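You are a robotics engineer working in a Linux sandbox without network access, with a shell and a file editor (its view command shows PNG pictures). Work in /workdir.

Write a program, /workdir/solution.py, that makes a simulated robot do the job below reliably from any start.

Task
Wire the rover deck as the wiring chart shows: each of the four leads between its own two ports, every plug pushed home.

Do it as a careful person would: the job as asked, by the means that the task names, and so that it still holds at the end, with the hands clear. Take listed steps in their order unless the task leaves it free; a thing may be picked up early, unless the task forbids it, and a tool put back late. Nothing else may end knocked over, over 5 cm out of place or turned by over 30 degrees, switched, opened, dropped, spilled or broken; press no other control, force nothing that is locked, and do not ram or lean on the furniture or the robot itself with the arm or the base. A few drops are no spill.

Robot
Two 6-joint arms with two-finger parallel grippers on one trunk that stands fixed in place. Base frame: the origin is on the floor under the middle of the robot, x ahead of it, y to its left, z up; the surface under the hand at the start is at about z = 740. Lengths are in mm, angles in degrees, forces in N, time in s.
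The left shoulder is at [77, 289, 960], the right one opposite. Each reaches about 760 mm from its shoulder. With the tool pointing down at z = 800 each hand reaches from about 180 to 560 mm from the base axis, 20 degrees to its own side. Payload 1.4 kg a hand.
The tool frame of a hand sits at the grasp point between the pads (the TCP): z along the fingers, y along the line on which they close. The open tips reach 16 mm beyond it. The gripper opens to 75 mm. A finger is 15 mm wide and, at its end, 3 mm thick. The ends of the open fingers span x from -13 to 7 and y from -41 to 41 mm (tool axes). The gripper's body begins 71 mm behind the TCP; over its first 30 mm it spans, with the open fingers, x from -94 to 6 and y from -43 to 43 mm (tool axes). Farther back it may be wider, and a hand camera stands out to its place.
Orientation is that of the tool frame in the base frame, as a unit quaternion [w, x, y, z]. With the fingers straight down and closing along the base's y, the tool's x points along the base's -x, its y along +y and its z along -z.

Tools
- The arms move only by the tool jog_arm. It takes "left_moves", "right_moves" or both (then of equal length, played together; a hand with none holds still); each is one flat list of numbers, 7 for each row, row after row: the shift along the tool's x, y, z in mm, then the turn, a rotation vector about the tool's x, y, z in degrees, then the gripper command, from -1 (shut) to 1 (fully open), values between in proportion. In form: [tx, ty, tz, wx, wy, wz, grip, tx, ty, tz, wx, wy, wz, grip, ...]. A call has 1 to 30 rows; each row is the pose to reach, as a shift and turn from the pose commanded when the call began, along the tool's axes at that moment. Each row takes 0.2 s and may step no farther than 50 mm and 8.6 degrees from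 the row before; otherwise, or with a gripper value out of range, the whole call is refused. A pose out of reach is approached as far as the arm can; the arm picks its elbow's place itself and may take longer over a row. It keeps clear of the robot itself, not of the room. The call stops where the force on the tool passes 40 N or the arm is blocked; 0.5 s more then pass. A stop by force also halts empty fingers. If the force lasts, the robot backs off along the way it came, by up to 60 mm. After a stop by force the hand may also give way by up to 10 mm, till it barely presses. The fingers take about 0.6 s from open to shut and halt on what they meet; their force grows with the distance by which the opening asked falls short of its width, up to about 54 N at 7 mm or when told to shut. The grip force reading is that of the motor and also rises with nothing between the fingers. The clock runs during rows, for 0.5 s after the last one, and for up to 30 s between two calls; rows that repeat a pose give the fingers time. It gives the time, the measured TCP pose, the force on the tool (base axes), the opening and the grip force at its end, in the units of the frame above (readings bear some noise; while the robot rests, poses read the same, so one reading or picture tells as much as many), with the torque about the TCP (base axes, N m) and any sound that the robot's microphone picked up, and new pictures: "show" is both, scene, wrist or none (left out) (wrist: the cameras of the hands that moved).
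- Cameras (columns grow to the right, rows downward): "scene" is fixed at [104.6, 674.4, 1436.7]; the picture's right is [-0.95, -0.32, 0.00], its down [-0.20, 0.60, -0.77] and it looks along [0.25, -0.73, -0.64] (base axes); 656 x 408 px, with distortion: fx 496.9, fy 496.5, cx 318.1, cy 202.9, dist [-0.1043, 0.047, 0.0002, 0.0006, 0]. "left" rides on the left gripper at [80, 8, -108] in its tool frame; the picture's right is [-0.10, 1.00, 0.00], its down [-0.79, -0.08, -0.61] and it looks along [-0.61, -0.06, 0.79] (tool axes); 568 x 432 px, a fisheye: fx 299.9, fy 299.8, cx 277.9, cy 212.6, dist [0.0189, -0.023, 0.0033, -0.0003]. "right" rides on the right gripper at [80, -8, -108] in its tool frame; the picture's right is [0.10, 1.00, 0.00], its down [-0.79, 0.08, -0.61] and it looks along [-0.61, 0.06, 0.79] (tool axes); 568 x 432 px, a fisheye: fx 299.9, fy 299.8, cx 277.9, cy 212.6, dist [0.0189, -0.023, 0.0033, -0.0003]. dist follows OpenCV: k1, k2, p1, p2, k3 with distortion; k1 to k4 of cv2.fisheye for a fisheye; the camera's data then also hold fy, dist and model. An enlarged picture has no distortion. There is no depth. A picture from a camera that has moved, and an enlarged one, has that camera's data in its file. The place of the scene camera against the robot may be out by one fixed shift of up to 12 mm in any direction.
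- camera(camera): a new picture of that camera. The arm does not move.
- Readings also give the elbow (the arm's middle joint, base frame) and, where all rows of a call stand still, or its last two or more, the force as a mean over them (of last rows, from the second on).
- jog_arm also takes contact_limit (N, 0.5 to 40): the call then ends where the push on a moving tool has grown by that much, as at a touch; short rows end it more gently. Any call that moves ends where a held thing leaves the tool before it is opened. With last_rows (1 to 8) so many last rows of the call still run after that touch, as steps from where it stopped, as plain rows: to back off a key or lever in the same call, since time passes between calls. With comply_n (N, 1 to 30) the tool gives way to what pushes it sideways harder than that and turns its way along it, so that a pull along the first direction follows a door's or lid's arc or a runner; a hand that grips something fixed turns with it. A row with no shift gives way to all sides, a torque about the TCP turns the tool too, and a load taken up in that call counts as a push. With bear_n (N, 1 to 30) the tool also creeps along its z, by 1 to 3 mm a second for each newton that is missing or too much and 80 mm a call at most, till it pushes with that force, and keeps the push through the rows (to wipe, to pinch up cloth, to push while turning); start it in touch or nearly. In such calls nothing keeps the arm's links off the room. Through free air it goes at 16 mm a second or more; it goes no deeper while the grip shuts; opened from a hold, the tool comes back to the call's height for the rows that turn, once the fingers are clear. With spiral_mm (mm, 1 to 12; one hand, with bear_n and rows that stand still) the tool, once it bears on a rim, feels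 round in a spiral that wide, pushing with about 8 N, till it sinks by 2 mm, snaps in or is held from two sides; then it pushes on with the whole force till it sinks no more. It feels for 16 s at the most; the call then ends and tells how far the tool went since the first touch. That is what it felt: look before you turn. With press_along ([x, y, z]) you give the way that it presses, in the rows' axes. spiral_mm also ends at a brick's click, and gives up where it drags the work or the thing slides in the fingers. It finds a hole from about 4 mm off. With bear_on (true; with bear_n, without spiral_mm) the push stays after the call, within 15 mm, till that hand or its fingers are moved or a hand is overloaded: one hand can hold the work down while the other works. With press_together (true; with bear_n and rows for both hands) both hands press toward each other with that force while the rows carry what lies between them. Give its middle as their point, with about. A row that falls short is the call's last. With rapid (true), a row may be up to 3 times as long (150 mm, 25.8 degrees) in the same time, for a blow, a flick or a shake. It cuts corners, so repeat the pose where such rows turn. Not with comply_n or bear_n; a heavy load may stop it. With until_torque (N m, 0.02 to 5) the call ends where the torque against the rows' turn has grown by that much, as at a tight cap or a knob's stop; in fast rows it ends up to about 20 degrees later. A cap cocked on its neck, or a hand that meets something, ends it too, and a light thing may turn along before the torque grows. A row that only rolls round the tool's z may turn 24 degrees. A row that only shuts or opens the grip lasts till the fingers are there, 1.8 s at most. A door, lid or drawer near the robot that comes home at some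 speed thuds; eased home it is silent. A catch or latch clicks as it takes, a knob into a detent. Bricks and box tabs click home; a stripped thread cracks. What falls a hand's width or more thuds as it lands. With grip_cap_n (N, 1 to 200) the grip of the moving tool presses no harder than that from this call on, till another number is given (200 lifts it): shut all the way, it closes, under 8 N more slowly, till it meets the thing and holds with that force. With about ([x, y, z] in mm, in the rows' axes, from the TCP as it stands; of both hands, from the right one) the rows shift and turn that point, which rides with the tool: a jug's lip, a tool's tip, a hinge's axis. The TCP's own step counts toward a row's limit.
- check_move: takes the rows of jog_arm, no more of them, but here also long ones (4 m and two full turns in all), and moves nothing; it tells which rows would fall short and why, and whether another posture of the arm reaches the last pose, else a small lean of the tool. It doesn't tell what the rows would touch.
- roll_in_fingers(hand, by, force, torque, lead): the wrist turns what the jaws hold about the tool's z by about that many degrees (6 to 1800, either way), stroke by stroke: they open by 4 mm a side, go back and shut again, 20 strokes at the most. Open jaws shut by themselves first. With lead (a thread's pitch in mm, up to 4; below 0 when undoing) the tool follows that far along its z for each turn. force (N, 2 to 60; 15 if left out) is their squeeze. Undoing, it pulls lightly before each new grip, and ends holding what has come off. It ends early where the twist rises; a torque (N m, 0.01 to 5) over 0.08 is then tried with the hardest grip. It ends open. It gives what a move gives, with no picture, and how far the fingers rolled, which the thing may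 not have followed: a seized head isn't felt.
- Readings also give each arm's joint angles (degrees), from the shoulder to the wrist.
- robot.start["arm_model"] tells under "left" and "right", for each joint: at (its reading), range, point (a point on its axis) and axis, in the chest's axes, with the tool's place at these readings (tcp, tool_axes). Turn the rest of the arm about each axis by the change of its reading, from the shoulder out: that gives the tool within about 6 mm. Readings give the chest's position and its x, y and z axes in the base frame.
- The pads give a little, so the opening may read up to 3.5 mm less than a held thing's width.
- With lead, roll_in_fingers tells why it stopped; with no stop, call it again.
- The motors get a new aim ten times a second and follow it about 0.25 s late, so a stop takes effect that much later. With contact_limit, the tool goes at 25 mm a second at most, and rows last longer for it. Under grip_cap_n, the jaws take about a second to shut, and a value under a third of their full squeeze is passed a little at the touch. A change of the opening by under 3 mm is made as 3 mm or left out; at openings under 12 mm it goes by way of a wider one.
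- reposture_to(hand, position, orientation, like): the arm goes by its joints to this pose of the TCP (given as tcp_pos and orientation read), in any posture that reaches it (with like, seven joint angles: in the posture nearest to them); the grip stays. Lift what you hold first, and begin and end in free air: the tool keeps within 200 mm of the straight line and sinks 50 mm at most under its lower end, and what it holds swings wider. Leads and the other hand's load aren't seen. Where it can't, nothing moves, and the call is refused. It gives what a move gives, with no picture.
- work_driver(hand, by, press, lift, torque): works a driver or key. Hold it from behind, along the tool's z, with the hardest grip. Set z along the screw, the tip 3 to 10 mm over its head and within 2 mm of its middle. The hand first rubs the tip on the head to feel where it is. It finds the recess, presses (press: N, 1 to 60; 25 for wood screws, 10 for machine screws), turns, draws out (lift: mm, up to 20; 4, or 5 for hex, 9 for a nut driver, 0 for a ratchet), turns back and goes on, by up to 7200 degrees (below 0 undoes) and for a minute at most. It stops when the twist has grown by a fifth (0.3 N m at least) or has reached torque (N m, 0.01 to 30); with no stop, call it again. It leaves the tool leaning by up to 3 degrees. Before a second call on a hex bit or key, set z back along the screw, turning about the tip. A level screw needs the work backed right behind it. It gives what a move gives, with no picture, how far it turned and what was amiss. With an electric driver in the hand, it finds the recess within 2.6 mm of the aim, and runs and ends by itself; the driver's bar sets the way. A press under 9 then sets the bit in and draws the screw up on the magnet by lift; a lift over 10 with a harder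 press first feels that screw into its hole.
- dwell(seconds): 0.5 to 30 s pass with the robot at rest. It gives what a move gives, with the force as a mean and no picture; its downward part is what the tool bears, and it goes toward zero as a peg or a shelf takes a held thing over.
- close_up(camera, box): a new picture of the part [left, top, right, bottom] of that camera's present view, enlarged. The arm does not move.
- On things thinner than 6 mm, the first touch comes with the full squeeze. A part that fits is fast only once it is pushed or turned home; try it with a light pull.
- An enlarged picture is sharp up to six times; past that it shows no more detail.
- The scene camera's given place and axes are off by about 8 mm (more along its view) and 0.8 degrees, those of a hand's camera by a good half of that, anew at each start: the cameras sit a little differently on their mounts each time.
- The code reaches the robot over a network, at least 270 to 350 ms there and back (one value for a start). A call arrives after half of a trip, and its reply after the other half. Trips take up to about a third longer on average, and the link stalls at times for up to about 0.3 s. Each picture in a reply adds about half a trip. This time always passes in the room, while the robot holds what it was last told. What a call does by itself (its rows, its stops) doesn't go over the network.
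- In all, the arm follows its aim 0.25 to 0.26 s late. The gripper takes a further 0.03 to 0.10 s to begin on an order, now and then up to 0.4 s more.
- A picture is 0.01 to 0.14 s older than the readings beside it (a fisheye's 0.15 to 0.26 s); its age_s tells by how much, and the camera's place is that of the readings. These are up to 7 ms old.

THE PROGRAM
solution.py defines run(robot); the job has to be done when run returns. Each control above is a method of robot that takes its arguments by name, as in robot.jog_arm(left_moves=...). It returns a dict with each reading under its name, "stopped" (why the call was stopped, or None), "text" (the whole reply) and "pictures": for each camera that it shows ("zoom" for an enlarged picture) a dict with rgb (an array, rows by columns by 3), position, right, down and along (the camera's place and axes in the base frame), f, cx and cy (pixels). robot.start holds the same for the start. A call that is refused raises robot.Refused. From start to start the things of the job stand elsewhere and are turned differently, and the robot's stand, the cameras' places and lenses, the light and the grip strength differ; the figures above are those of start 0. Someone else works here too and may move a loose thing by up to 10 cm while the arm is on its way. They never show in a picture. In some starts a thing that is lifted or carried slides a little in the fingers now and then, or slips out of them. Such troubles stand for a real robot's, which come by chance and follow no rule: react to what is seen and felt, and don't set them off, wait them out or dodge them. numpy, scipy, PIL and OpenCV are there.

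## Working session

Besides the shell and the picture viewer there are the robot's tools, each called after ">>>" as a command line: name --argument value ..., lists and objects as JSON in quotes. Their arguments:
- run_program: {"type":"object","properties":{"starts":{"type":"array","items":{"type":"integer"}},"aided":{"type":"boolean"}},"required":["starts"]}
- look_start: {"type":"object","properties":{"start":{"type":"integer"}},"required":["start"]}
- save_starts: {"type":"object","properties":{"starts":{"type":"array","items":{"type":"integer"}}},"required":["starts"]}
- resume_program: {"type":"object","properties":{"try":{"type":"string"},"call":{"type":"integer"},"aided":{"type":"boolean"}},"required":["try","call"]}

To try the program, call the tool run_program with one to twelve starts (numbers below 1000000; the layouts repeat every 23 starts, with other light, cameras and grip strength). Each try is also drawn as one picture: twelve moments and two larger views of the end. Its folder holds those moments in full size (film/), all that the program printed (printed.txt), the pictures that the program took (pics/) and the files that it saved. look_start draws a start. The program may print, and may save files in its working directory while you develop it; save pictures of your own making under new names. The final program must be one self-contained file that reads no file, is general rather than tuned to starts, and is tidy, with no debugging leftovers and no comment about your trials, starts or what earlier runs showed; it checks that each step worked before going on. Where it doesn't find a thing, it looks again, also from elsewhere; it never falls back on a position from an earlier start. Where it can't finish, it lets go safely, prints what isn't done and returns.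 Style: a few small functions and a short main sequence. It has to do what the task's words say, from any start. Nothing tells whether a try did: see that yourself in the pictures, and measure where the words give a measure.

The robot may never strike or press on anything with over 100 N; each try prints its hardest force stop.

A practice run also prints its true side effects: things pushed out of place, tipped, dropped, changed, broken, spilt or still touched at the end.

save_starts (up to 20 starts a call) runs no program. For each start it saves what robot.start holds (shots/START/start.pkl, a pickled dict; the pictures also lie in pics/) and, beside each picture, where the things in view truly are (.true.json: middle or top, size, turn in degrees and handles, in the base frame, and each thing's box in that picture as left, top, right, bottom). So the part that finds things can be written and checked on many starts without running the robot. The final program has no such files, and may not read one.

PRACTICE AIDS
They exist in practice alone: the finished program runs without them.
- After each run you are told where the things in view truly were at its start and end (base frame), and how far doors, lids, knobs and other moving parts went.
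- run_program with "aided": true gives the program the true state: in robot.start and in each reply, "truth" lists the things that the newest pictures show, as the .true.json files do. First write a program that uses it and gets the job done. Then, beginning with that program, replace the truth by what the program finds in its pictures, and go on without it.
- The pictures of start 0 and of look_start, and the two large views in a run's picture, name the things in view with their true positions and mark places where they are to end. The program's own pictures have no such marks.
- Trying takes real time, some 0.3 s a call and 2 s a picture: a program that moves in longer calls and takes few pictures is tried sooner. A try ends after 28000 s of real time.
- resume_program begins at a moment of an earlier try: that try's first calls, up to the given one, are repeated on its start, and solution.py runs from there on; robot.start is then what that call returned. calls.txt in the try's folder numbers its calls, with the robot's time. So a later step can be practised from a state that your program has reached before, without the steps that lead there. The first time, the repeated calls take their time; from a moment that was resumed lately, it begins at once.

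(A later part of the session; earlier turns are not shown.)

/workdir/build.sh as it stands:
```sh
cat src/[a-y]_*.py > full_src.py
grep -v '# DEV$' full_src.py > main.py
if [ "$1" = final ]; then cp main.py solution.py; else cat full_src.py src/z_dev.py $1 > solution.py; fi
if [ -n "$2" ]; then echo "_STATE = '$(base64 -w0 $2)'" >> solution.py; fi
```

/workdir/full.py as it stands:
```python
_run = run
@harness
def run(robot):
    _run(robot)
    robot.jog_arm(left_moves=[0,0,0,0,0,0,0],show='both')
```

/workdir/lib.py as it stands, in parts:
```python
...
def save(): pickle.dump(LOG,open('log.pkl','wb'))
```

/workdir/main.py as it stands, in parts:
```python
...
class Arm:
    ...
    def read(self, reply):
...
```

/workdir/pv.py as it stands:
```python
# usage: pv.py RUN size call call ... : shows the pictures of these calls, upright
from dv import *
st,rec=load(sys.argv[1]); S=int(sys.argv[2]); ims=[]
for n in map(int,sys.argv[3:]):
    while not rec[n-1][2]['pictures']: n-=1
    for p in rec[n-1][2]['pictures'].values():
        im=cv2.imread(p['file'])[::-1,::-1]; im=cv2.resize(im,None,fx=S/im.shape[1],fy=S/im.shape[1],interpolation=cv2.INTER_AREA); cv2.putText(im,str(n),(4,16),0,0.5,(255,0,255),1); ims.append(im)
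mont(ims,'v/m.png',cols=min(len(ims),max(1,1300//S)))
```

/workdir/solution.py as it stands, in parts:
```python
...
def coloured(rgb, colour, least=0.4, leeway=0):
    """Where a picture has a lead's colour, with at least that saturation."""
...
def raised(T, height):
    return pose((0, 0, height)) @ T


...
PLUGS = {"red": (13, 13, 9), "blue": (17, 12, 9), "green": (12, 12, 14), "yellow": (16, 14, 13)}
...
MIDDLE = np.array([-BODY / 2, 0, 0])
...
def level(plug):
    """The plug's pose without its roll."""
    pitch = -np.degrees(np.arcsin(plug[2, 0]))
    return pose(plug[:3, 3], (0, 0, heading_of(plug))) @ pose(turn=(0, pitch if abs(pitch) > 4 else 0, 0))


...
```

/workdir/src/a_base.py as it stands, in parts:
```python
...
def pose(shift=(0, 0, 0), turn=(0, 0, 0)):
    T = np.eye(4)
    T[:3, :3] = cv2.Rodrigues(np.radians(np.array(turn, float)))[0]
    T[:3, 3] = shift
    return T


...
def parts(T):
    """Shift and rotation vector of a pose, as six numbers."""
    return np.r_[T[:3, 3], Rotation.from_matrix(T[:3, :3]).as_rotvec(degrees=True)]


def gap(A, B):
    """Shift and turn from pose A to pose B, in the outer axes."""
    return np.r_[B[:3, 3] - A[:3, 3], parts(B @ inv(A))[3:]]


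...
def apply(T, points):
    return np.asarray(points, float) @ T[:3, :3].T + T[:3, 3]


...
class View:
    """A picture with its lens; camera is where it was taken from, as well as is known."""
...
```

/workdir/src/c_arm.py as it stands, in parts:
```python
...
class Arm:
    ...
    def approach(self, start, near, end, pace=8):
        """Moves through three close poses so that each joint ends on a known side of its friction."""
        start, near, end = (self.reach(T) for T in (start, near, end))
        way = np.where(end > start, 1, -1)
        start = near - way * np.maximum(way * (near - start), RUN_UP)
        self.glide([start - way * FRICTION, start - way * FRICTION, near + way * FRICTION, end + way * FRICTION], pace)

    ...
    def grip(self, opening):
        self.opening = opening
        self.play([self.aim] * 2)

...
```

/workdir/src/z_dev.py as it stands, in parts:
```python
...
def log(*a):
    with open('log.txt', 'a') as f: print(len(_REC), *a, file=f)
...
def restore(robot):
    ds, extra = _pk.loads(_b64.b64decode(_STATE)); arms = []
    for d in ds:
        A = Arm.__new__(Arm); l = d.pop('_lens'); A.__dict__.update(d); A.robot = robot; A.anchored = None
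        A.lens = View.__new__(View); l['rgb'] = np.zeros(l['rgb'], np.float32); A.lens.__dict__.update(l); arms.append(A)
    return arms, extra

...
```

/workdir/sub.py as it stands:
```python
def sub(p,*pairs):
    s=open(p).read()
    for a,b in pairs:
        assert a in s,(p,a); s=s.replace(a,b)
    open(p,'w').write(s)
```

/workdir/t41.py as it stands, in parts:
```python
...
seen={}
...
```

```bash
cd /workdir; python3 jb.py 051_start234; awk '$1>=155 && $1<=345' runs/051_start234/log.txt | grep -v " reg " | cut -c1-170
```

```text
38 cp0 @49 r BATTE [-159 14 r0 h-99] l b21 o31 (0 147 0) w12.0 |-13.1SS =>-0.2(1.0)
72 cp1 @82 y SCANN [-183 -117 r1 h107] r b21 o34 (0 147 0) w15.3 |-15.9SS =>-0.4(1.0)
107 cp2 @117 b CAMER [-48 121 r0 h-69] l b21 o35 (0 142 0) w16.1 |-16.2 |-5.3 |-3.1SS =>0.0(1.0)
144 cp3 cand @158 g DRIVE [-64 -106 r0 h118] r b25 o30 (33 153 -7) w11.2 |-17.1 =>none !green plug sits badly in the fingers
179 cp4 =>none =>none !no hand gets at the green plug @215 TUG right 0 0[-101, -136, 2, 89, -116, -189, 8, 89] w2.1
223 cp5 =>none =>none cand @259 g SERIA [-118 -114 r1 h81] r b21 o30 (0 147 0) w11.2 |-25.1 |-22.6 |-24.5 |-22.7 |-23.8 |-21.8 |-23.5 |-21.5 |-23.0 |-21.5 |-23.0 |-21.5 =>none !green plug does not enter COMPUTER: SERIAL
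316 cp6 =>none =>none @329 g SERIA [-107 -56 r1 h26] r b21 o30 (0 147 0) w11.1 |-21.8SS =>-0.3(1.0)
350 cp7 @360 b USB B [-89 105 r0 h-52] r b21 o35 (0 147 0) w16.0 |-14.9 |-9.5 |-14.6 |-5.2SS =>-0.1(1.0)
390 cp8 @398 y NET A [-225 -125 r0 h95] r b21 o34 (0 147 0) w15.1 |-18.9 |-5.7SS =>-0.3(1.0)
423 cp9 @434 r 12 V [-200 30 r0 h-88] l b21 o31 (0 147 0) w12.0 |-15.0 |-4.8SS =>0.4(0.9)
457 cp10 =>-0.5(1.0) =>none !no hand gets at the green plug @477 TUG left 0 180[-77, -45, 2, 15, -117, -52, 8, 15] w2.1
486 cp11 =>-0.4(1.0) =>none !the green plug is not where it was @503 TUG right 15 0[-92, -46, 2, -4, -147, -37, 8, -4] w2.0
511 cp12 =>-0.4(1.0) =>none @523 g DRIVE [-46 -90 r1 h-35] r b21 o22 (4 147 13) w11.1 |-19.5 |-3.9SS =>0.1(1.0)
548 cp13 =>-0.3(1.0) =>0.0(1.0) =>-0.4(1.0) =>-0.2(1.0) =>-0.1(1.0) =>0.3(1.0) =>-0.2(1.0) =>-0.6(0.9)
158 cover 0 0 14.5
158 JOB green DRIVER: SERIAL [ -63.67 -106.15    0.29  118.43] right 25 30 [ 32.51 152.96  -6.91] None
160 pick [ -64.48 -103.07    4.89    1.21   -0.57  118.8 ] hand [-0.73 -3.61 37.1 ]
162 pick [ -64.55 -103.07    4.91    2.05   -1.03  119.15] hand [-2.55 -2.28 12.29]
163 down [-3.23 -2.73  1.64] [-3.4 -0.1  4.6]
164 width 11.2
166 held 0.66 [-25.55  -0.32  -5.23   1.3  155.83  -1.32] 11.1
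169 held 0.70 [-30.53  -0.15  -0.96   1.17 159.58   0.39] 11.1
172 held 0.73 [-32.44  -0.31   0.7    0.42 160.68  -1.07] 11.1
172 at [-17.09  -0.95   0.25   1.01  -1.81  -0.14] model [-18.05  -0.37  -0.55]
179 inspect DRIVER: SERIAL 0.00 [0. 0. 0. 0. 0. 0.]
179 TROUBLE the green plug sits badly in the fingers
179 CHECKPOINT 4
181 inspect COMPUTER: SERIAL 0.00 [0. 0. 0. 0. 0. 0.]
183 inspect DRIVER: SERIAL 0.00 [0. 0. 0. 0. 0. 0.]
210 TROUBLE (skip) no hand gets at the green plug
211 REPLY None ['right hand would fall short: row 1 (row 1: joint 4 at its end (1 is at the shoulder); short by 25.0 mm and 13.0 degrees; another posture of the arm reach
213 TUG green [-81.19 -62.83   6.38   4.44   1.29  74.09] 42
215 PULL right 0 0 [array([-101.44, -135.89,    2.5 ,   89.08]), array([-116.11, -189.43,    7.5 ,   89.08])]
217 down [-1.29 -1.58  2.45] [-0.2  0.   8. ]
219 width 2.1
223 CHECKPOINT 5
226 inspect COMPUTER: SERIAL 0.00 [0. 0. 0. 0. 0. 0.]
228 inspect DRIVER: SERIAL 0.00 [0. 0. 0. 0. 0. 0.]
231 candidate green [-115.57 -128.19    6.  ] 500
259 cover 87 0 0.0
259 JOB green COMPUTER: SERIAL [-118.01 -113.92    0.73   80.67] right 21 30 [  0. 147.   0.] None
262 pick [-117.73 -112.17   16.3     2.04    1.01   80.37] hand [-2.36 -2.85 38.27]
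264 pick [-118.09 -110.37   16.23    1.87   -0.06   80.34] hand [-4.51 -1.41 12.78]
265 down [-1.53 -0.68 -1.37] [-0.5 -0.1  2.6]
266 width 11.2
266 lift 28 [10.57 26.91 -0.  ]
268 held 0.69 [-20.38  -0.12  -7.05   0.08 147.87  -0.24] 11.2
271 held 0.72 [-20.25   0.05  -7.04   0.5  147.85   0.24] 11.2
274 held 0.67 [-20.12   0.05  -7.1    0.7  148.12   0.46] 11.2
274 at [-25.11   0.32  -1.14  -0.53   0.27   0.54] model [-24.17  -0.77  -1.29]
277 push 
278 held 0.65 [-20.03   0.07  -7.18   0.96 147.96   0.74] 11.2
278 at [-22.56  -2.93  -5.29  -2.02   5.16   1.73] model [-20.52  -4.27  -5.27]
280 held 0.68 [-19.88   0.08  -7.17   0.78 148.08   0.74] 11.2
280 at [-24.49   0.45  -0.71  -0.24   0.2    0.18] model [-23.52  -0.68  -1.06]
283 push 
284 held 0.64 [-19.79   0.08  -7.2    0.86 148.17   0.83] 11.2
284 at [-22.73  -5.19  -6.94  -1.81   4.44   1.5 ] model [-20.69  -6.36  -6.56]
286 held 0.65 [-19.77   0.07  -7.19   1.08 148.23   0.66] 11.2
286 at [-23.81  -0.15  -1.01  -0.07   0.36   0.36] model [-22.95  -1.16  -1.22]
289 push 
290 held 0.65 [-19.69   0.06  -7.24   1.18 148.29   0.76] 11.2
290 at [-21.84  -3.8   -5.03  -1.91   4.37   1.69] model [-19.93  -5.24  -5.08]
292 held 0.66 [-19.63   0.08  -7.23   1.25 148.3    0.72] 11.2
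292 at [-23.48  -0.27  -1.78  -0.3    0.54   0.56] model [-22.41  -1.43  -1.55]
295 push 
296 held 0.65 [-19.57   0.09  -7.26   1.14 148.33   0.76] 11.2
296 at [-21.49  -2.82  -3.19  -1.93   4.57   1.23] model [-19.4   -3.84  -2.78]
298 held 0.70 [-19.52   0.1   -7.27   1.08 148.41   0.84] 11.2
298 at [-22.97  -0.09   0.11  -0.35   0.03   0.06] model [-22.09  -1.26   0.1 ]
301 push 
302 held 0.65 [-19.5    0.09  -7.27   0.82 148.38   0.73] 11.2
302 at [-21.47  -5.78  -6.05  -1.05   4.11   1.44] model [-19.66  -7.1   -5.99]
304 held 0.66 [-19.47   0.1   -7.29   0.82 148.36   0.7 ] 11.2
304 at [-22.98   0.41  -0.15  -0.21   0.03   0.18] model [-22.01  -0.7   -0.29]
307 push 
308 held 0.63 [-19.39   0.09  -7.32   1.1  148.39   0.79] 11.2
308 at [-21.46  -2.76  -5.47  -1.4    4.04   1.83] model [-19.6   -4.    -5.26]
316 inspect COMPUTER: SERIAL 0.00 [0. 0. 0. 0. 0. 0.]
316 TROUBLE the green plug does not enter COMPUTER: SERIAL
316 CHECKPOINT 6
318 inspect COMPUTER: SERIAL 0.00 [0. 0. 0. 0. 0. 0.]
320 inspect DRIVER: SERIAL 0.00 [0. 0. 0. 0. 0. 0.]
329 cover 157 0 0.0
329 JOB green COMPUTER: SERIAL [-106.76  -55.54    0.81   26.4 ] right 21 30 [  0. 147.   0.] None
331 pick [-104.76  -55.95    4.86    0.67    0.17   26.34] hand [-3.64  1.2  36.24]
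333 pick [-104.63  -57.57    5.52    0.68    0.23   26.05] hand [-2.81  0.6  10.73]
334 down [-2.92 -0.53  0.77] [-2.2 -1.2  7.4]
335 width 11.1
335 lift 24 [24.41 20.03 -0.  ]
337 held 0.76 [-21.63  -0.01  -5.11  -0.01 146.38  -1.19] 11.1
339 held 0.75 [-21.9    0.06  -5.02  -0.13 145.91  -1.09] 11.1
342 held 0.65 [-22.1    0.07  -4.96   0.44 146.1   -0.7 ] 11.1
342 at [-21.76  -0.26   1.41  -0.74  -0.23   0.32] model [-20.94  -1.37   0.98]
345 REPLY None ['heard: snap']
345 push snap
```

```bash
cd /workdir && python3 pv.py 051_start234 430 259 262 264 268 271 278; cat res.py
```

```text
@harness
def run(robot):
    arms, wired = restore(robot)
    wire_all(arms, wired, [])
    for arm in arms: park(arm)
    robot.jog_arm(left_moves=[0,0,0,0,0,0,0],show='both')
```

View /workdir/v/m.png

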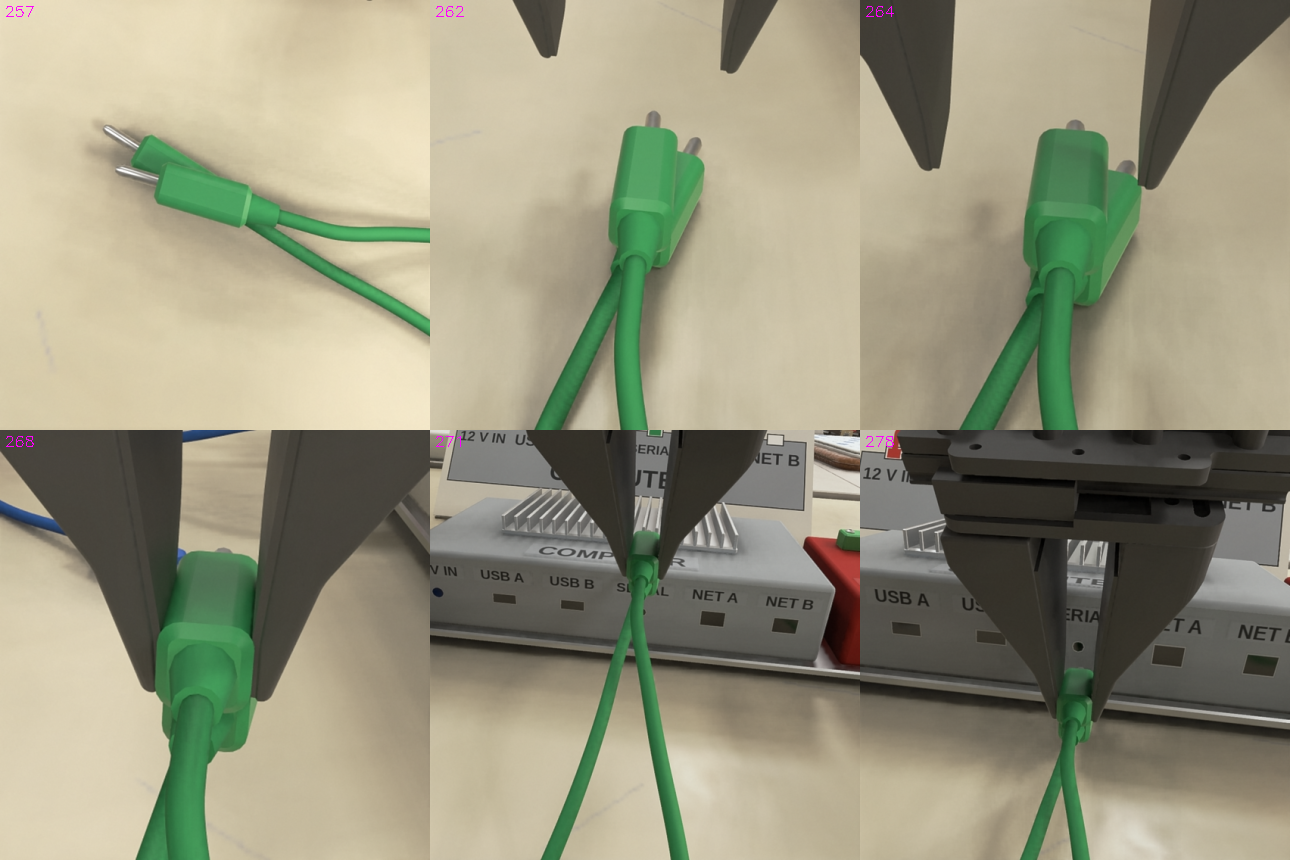

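```bash
cd /workdir && ls src && grep -n "def pick" -A22 src/g_work.py && grep -n "def seen" -A8 src/*.py && grep -n "self.lens = " -B2 -A4 src/*.py && grep -n "^def grid" -B6 src/*.py && grep -n "^FINGER_SPAN" src/*.py
```

```text
a_base.py
b_deck.py
c_arm.py
d_setup.py
e_plug.py
f_plan.py
f_tug.py
g_work.py
z_dev.py
17:def pick(grip, plug, exact):
18-    """Takes a plug off the table; if exact, flat by its sides."""
19-    arm, width = grip.arm, PLUGS[grip.colour][1 if on_its_side(grip.colour, plug) else 0]
20-    arm.opening = grip.opening
21-    travel(arm, raised(level(plug) @ grip.hand, 38), 90)
22-    plug = sight_again(arm.zoom(apply(plug, MIDDLE), 69), grip.colour, plug, 14)
23-    log('pick', parts(plug), 'hand', gap(level(plug) @ grip.hand, arm.hand)[:3])  # DEV
24-    arm.approach(*[raised(level(plug) @ grip.hand, height) for height in (30, 18, 12)])
25-    with suppress(Trouble):     # from so near, glare can hide its colour
26-        plug = sight_again(arm.zoom(apply(plug, MIDDLE), 61), grip.colour, plug, 6)
27-    log('pick', parts(plug), 'hand', gap(level(plug) @ grip.hand, arm.hand)[:3])  # DEV
28-    arm.approach(*[raised(level(plug) @ grip.hand, height) for height in (17, 7, -0.7)], pace=4)
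29-    log('down', gap(level(plug) @ grip.hand, arm.hand)[:3], arm.force)  # DEV
30-    if gap(level(plug) @ grip.hand, arm.hand)[2] > 8 and arm.force[2] > 12:
31-        raise Trouble(f"something keeps the fingers from the {grip.colour} plug")
32-    close_on(grip, width - 2, width + (0.3 if exact else 1.8 + abs(roll_of(plug)) / 7))
33-
34-
35-def lift(arm, crossing):
36-    """Lifts the hand, and away from the leads that cross its plug so that they slide off."""
37-    away = (arm.hand[:3, 3] - crossing.mean(0)) * [1, 1, 0] if len(crossing) > 10 else np.zeros(3)
38-    goals = [pose(far * away / max(norm(away), 1)) @ raised(arm.hand, CARRY - 15) for far in (70, 45, 20, 0)]
39-    log('lift', len(crossing), away) if len(crossing) else 0  # DEV
src/c_arm.py:187:    def seen(self, picture):
src/c_arm.py-188-        view = View(picture)
src/c_arm.py-189-        q = self.unchain(view.camera @ inv(self.mount), self.q)
src/c_arm.py-190-        view.q = self.q if q is None else q
src/c_arm.py-191-        view.camera = self.place(view.q) @ self.eye
src/c_arm.py-192-        return view
src/c_arm.py-193-
src/c_arm.py-194-    def look(self):
src/c_arm.py-195-        return self.seen(self.ask("camera", camera=self.side)["pictures"][self.side])
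--
src/f_plan.py:41:def seen_on(view, colour, port, point):
src/f_plan.py-42-    """Whether a point is seen in line with the plug in a port."""
src/f_plan.py-43-    corners = np.vstack(plug_shape(colour)) * [1.1, 1.3, 1.3]
src/f_plan.py-44-    hull = cv2.convexHull(view.project(apply(port_pose(port), corners)).astype(np.float32))
src/f_plan.py-45-    return cv2.pointPolygonTest(hull, tuple(map(float, view.project(point))), False) >= 0
src/f_plan.py-46-
src/f_plan.py-47-
src/f_plan.py-48-def add_plugs(arm, view, colour, plugs, wired):
src/f_plan.py-49-    """Adds the loose plugs of a colour that a view shows."""
src/c_arm.py-22-        self.pivots, self.axes = np.array(model["point"])[JOINTS] + chest, np.array(model["axis"])[JOINTS]
src/c_arm.py-23-        self.home = frame(model["tcp"] + chest, model["tool_axes"])
src/c_arm.py:24:        self.lens = View(robot.start["pictures"][side])
src/c_arm.py-25-        self.mount = inv(self.home) @ self.lens.camera
src/c_arm.py-26-        self.eye = inv(FINGERTIPS) @ self.mount
src/c_arm.py-27-        self.base, self.errors, self.sightings = pose((0, 0, -TABLE)), np.zeros(len(ERROR_SIZES)), []
src/c_arm.py-28-        self.q = self.aim = self.zero
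src/a_base.py-96-        return self.sample(self.project(points))
src/a_base.py-97-
src/a_base.py-98-    def sample(self, pixels):
src/a_base.py-99-        return cv2.remap(self.rgb, pixels.astype(np.float32), None, cv2.INTER_LINEAR, borderValue=(150,) * 3)
src/a_base.py-100-
src/a_base.py-101-
src/a_base.py:102:def grid(origin, across, down, width, height):
src/c_arm.py:5:FINGER_SPAN = 77                                          # between the middles of the open tips
```

```bash
cd /workdir && cat > t42.py <<'E'
exec(open('t41.py').read().split('K,D=')[0])
np.set_printoptions(suppress=True,linewidth=150)
A=[np.asarray(Image.open(f).convert('RGB'),np.float32) for k,f in sorted(seen.items())]
T=np.array([np.median(a[100:260,180:380].reshape(-1,3),0) for a in A]); ok=(T.max(1)<245)&(T[:,1]>110)
print('raw table', (T[ok][:,[0,2]]/T[ok][:,[1]]).std(0))
for name,sl in (('-90',np.s_[-90:-10,200:360]),('-60',np.s_[-60:-10,200:360]),('-50',np.s_[-50:,220:340]),('-70w',np.s_[-70:-30,150:410])):
    G=np.array([a[sl].mean((0,1)) for a in A]); br=np.array([(a[sl].mean(2)>140).mean() for a in A])
    c=G[:,[0,2]]/G[:,[1]]; r=(T[:,[0,2]]/T[:,[1]]/c)[ok]
    print(name,'median chroma',np.median(c,0).round(3),'table std after',r.std(0).round(3),'range',r.min(0).round(2),r.max(0).round(2),'bright share',np.percentile(br,[50,99,100]).round(3))
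E
python3 t42.py
```

```text
raw table [0.03588941 0.03569439]
-90 median chroma [1.003 0.959] table std after [0.02  0.025] range [0.98 0.83] [1.12 0.98] bright share [0.06  0.241 0.316]
-60 median chroma [1.004 0.966] table std after [0.019 0.024] range [0.99 0.83] [1.12 0.98] bright share [0.    0.1   0.148]
-50 median chroma [1.004 0.966] table std after [0.018 0.023] range [0.99 0.83] [1.12 0.98] bright share [0.    0.018 0.07 ]
-70w median chroma [1.01  0.956] table std after [0.019 0.024] range [0.98 0.83] [1.12 1.  ] bright share [0.034 0.163 0.193]
```

```bash
cd /workdir && python3 - <<'E'
from sub import sub
sub('src/a_base.py', ("""def grid(origin""", '''def balanced(rgb, cast):
    """A picture without its camera's colour cast. An overexposed channel counts as its pixel's brightest."""
    even = rgb / cast
    return np.where(rgb > 250, even.max(2, keepdims=True), even)


def grid(origin'''))
sub('src/c_arm.py',
 ("""FINGER_SPAN = 77                                          # between the middles of the open tips
""", """FINGER_SPAN = 77                                          # between the middles of the open tips
GRIPPER_GREY = np.float32([1, 1, 0.97])                   # of its body, at the foot of its camera's picture
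"""),
 ("""        self.mount = inv(self.home) @ self.lens.camera
""", """        grey = self.lens.rgb[-50:, 220:340].mean((0, 1))
        self.cast = grey / grey[1] / GRIPPER_GREY
        self.mount = inv(self.home) @ self.lens.camera
"""),
 ("""        view = View(picture)
        q = self""", """        view = View(picture)
        view.rgb = balanced(view.rgb, self.cast)
        q = self"""))
sub('src/g_work.py', ("""    log('pick', parts(plug), 'hand', gap(level(plug) @ grip.hand, arm.hand)[:3])  # DEV
    arm.approach(*[raised(level(plug) @ grip.hand, height) for height in (17, 7, -0.7)], pace=4)
""", """    log('pick', parts(plug), 'hand', gap(level(plug) @ grip.hand, arm.hand)[:3])  # DEV
    if apply(plug, MIDDLE)[2] > PLUGS[grip.colour][1] / 2 + 8:      # on another plug, which must stay behind
        grip.hand, grip.held = raised(grip.hand, 3.5), grip.held @ pose((0, 0, -3.5))
    arm.approach(*[raised(level(plug) @ grip.hand, height) for height in (17, 7, -0.7)], pace=4)
"""))
sub('src/z_dev.py', ("A.robot = robot;", "A.robot = robot; A.__dict__.setdefault('cast', np.ones(3, np.float32));"))
E
sh build.sh final && python3 - <<'E'
import sys; sys.path.insert(0,'/workdir')
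import solution as S, numpy as np, glob, cv2
from PIL import Image
a=np.asarray(Image.open('runs/043_start232/pics/000_right.png').convert('RGB'),np.float32)
g=a[-50:,220:340].mean((0,1)); cast=g/g[1]/S.GRIPPER_GREY; print(cast,cast.dtype)
fs=['runs/043_start232/pics/000_right.png']+['runs/043_start232/pics/%s_zoom.png'%n for n in ('030','035','040')]
M=np.zeros((800,1600,3),np.uint8)
for i,f in enumerate(fs):
    b=S.balanced(np.asarray(Image.open(f).convert('RGB'),np.float32),cast); print(b.dtype)
    m=np.zeros(b.shape,np.uint8)
    for c,col in (('red',(255,0,0)),('yellow',(255,255,0)),('green',(0,255,0)),('blue',(0,0,255))):
        m[S.coloured(b,c,0.25,7)]=np.array(col)//2; m[S.coloured(b,c,0.3)]=col
    M[:400,400*i:400*i+400]=cv2.resize(np.clip(b,0,255).astype(np.uint8),(400,400)); M[400:,400*i:400*i+400]=cv2.resize(m,(400,400))
Image.fromarray(M).save('v/bal.png')
E
# how often would the higher grip have been used in earlier picks
cat runs/04[01]_*/log.txt | grep " pick " | python3 -c "
import sys,re,numpy as np
z=np.array([float(re.findall(r'-?\d+\.\d*',l)[2]) for l in sys.stdin]); print(len(z),np.percentile(z,[0,1,50,90,99,100]), (z>14).sum())"
```

```text
[1.3130137 1.        0.8547911] float32
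float32
float32
float32
float32
408 [ 2.18    2.8484  6.17    8.48   10.3858 11.59  ] 0
```

View /workdir/v/bal.png

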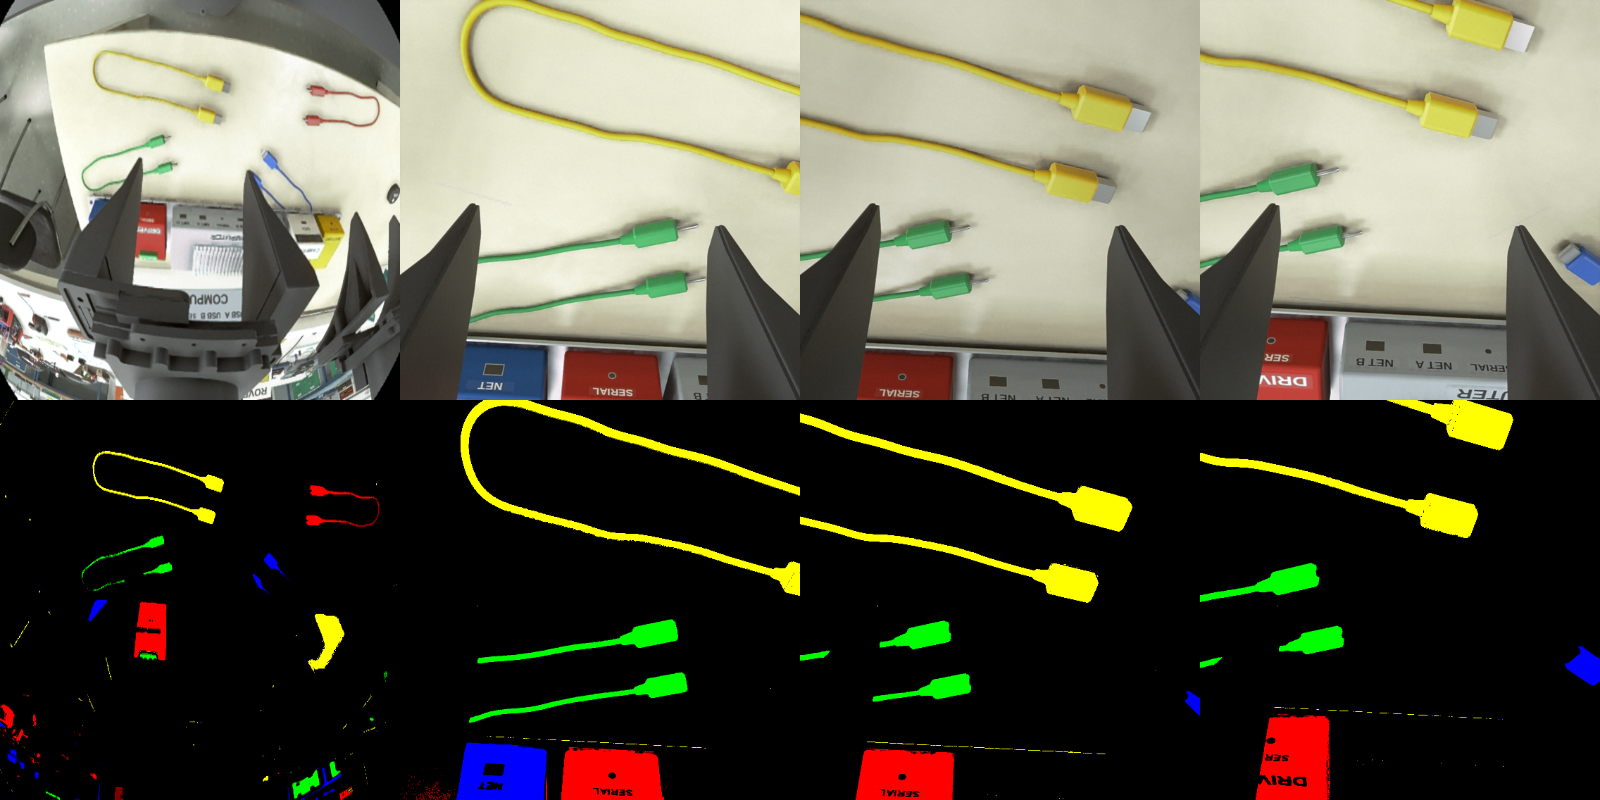

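```bash
cd /workdir && sed -i 's/np.where(rgb > 250, even/np.where(rgb > 240, even/' src/a_base.py && sh build.sh res.py runs/051_start234/cp_5.pkl && python3 -m py_compile solution.py && sed -n 221,224p runs/051_start234/calls.txt
```

```text
221 463.6 s camera
222 465.2 s jog_arm
223 466.9 s jog_arm
224 473.8 s jog_arm
```

>>> resume_program --try "051_start234" --call 223 --aided false

```text
start 234: the program ran to its end; ended at 943 s after 213 calls; force stops 0; side effects: none; picture: runs/052_start234/film.png
truly, at the start (base frame, mm): red deck lead middle [322.0, 87.0, 743.0]; red plug middle [282.0, -17.0, 746.0], turned 171.0 degrees; red plug middle [327.0, -24.0, 746.0], turned 171.0 degrees; blue deck lead middle [369.0, 180.0, 743.0]; blue plug middle [385.0, 69.0, 746.0], turned -162.0 degrees; blue plug middle [428.0, 85.0, 746.0], turned -160.0 degrees; green deck lead middle [456.0, -276.0, 743.0]; green plug middle [382.0, -189.0, 746.0], turned 28.0 degrees; green plug middle [423.0, -167.0, 746.0], turned 28.0 degrees; yellow deck lead middle [316.0, -301.0, 743.0]; yellow plug middle [259.0, -192.0, 747.0], turned 17.0 degrees; yellow plug middle [303.0, -179.0, 747.0], turned 17.0 degrees
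truly, at the end (base frame, mm): red deck lead middle [365.0, 130.0, 759.0]; red plug middle [466.0, 50.0, 776.0], turned -89.0 degrees; red plug middle [466.0, 212.0, 776.0], turned -90.0 degrees; blue deck lead middle [364.0, 50.0, 757.0]; blue plug middle [466.0, -30.0, 775.0], turned -90.0 degrees; blue plug middle [466.0, 125.0, 776.0], turned -90.0 degrees; green deck lead middle [378.0, -145.0, 759.0]; green plug middle [468.0, -222.0, 776.0], turned -90.0 degrees; green plug middle [468.0, -70.0, 776.0], turned -90.0 degrees; yellow deck lead middle [358.0, -210.0, 758.0]; yellow plug middle [468.0, -110.0, 776.0], turned -90.0 degrees; yellow plug middle [468.0, -310.0, 776.0], turned -91.0 degrees; gps receiver middle [410.0, 470.0, 748.0], turned -90.0 degrees; teal mailer right inner wall middle [374.0, 567.0, 741.0], turned to 0.0 degrees (shut 90.0, open 0.0); teal mailer right wall top middle [374.0, 599.0, 741.0], turned to 0.0 degrees (shut 90.0, open 0.0); teal mailer right front ear middle [291.0, 641.0, 741.0], turned to -0.0 degrees (shut 90.0, open 0.0)
truly, parts that move: teal mailer right inner wall turns from 90 (shut) to 0 (open) degrees: 0 at the start, 0 to 0 on the way, 0 at the end; teal mailer right wall top turns from 90 (shut) to 0 (open) degrees: 0 at the start, 0 to 0 on the way, 0 at the end; teal mailer right front ear turns from 90 (shut) to 0 (open) degrees: -0 at the start, -0 to -0 on the way, -0 at the end; teal mailer right outer wall turns from 90 (shut) to 0 (open) degrees: -0 at the start, -0 to -0 on the way, -0 at the end
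```

```bash
cd /workdir && python3 jb.py 052_start234; grep -n "pick\|held" runs/052_start234/log.txt | head -8; sh build.sh full.py && python3 -m py_compile solution.py && diff final_042.py main.py
```

```text
0 cp0 cand @33 g SERIA [-118 -113 r1 h81] r b21 o30 (0 147 0) w11.1 |-20.4SS =>-0.2(1.0)
56 cp1 =>-0.1(1.0) =>none @70 g DRIVE [-137 78 r1 h66] r b21 o30 (0 147 0) w11.1 |-18.1SS =>-0.1(1.0)
92 cp2 @102 b USB B [-89 106 r0 h-52] r b21 o35 (0 147 0) w16.1 |-14.6 |-5.4SS =>-0.2(1.0)
126 cp3 @134 y NET A [-223 -128 r0 h81] r b21 o34 (-15 146 5) w15.3 |-18.2 |-5.7SS =>-0.2(1.0)
159 cp4 @170 r 12 V [-201 30 r0 h-88] l b21 o31 (0 147 0) w12.0 |-14.6 |-5.8SS =>0.3(1.0)
193 cp5 =>-0.3(1.0) =>-0.1(1.0) =>-0.2(1.0) =>-0.3(1.0) =>-0.3(1.0) =>0.6(0.9) =>0.1(1.0) =>-0.3(1.0)
5:36 pick [-117.64 -111.78   16.42    2.17    0.81   80.38] hand [-0.59 -1.94 36.73]
6:38 pick [-117.02 -111.33   16.22    1.91   -0.31   80.05] hand [-1.89 -1.97 11.31]
10:42 held 0.77 [-21.36  -0.03  -4.6    1.19 147.69   0.48] 11.1
12:45 held 0.83 [-21.4    0.06  -4.58   0.92 147.34   0.71] 11.1
14:48 held 0.80 [-21.4    0.04  -4.55   1.08 147.64   0.79] 11.1
28:72 pick [-136.78   84.11    6.5     1.07    0.23   66.33] hand [-0.16 -5.93 37.4 ]
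29:74 pick [-135.44   82.65    6.9     0.92   -0.1    66.12] hand [-2.01 -1.73  9.12]
32:78 held 0.67 [-21.58  -0.01  -5.18   1.09 146.69  -0.83] 11.1
101a102,107
> def balanced(rgb, cast):
>     """A picture without its camera's colour cast. An overexposed channel counts as its pixel's brightest."""
>     even = rgb / cast
>     return np.where(rgb > 240, even.max(2, keepdims=True), even)
> 
> 
251a258
> GRIPPER_GREY = np.float32([1, 1, 0.97])                   # of its body, at the foot of its camera's picture
270a278,279
>         grey = self.lens.rgb[-50:, 220:340].mean((0, 1))
>         self.cast = grey / grey[1] / GRIPPER_GREY
434a444
>         view.rgb = balanced(view.rgb, self.cast)
1068a1079,1080
>     if apply(plug, MIDDLE)[2] > PLUGS[grip.colour][1] / 2 + 8:      # on another plug, which must stay behind
>         grip.hand, grip.held = raised(grip.hand, 3.5), grip.held @ pose((0, 0, -3.5))
```

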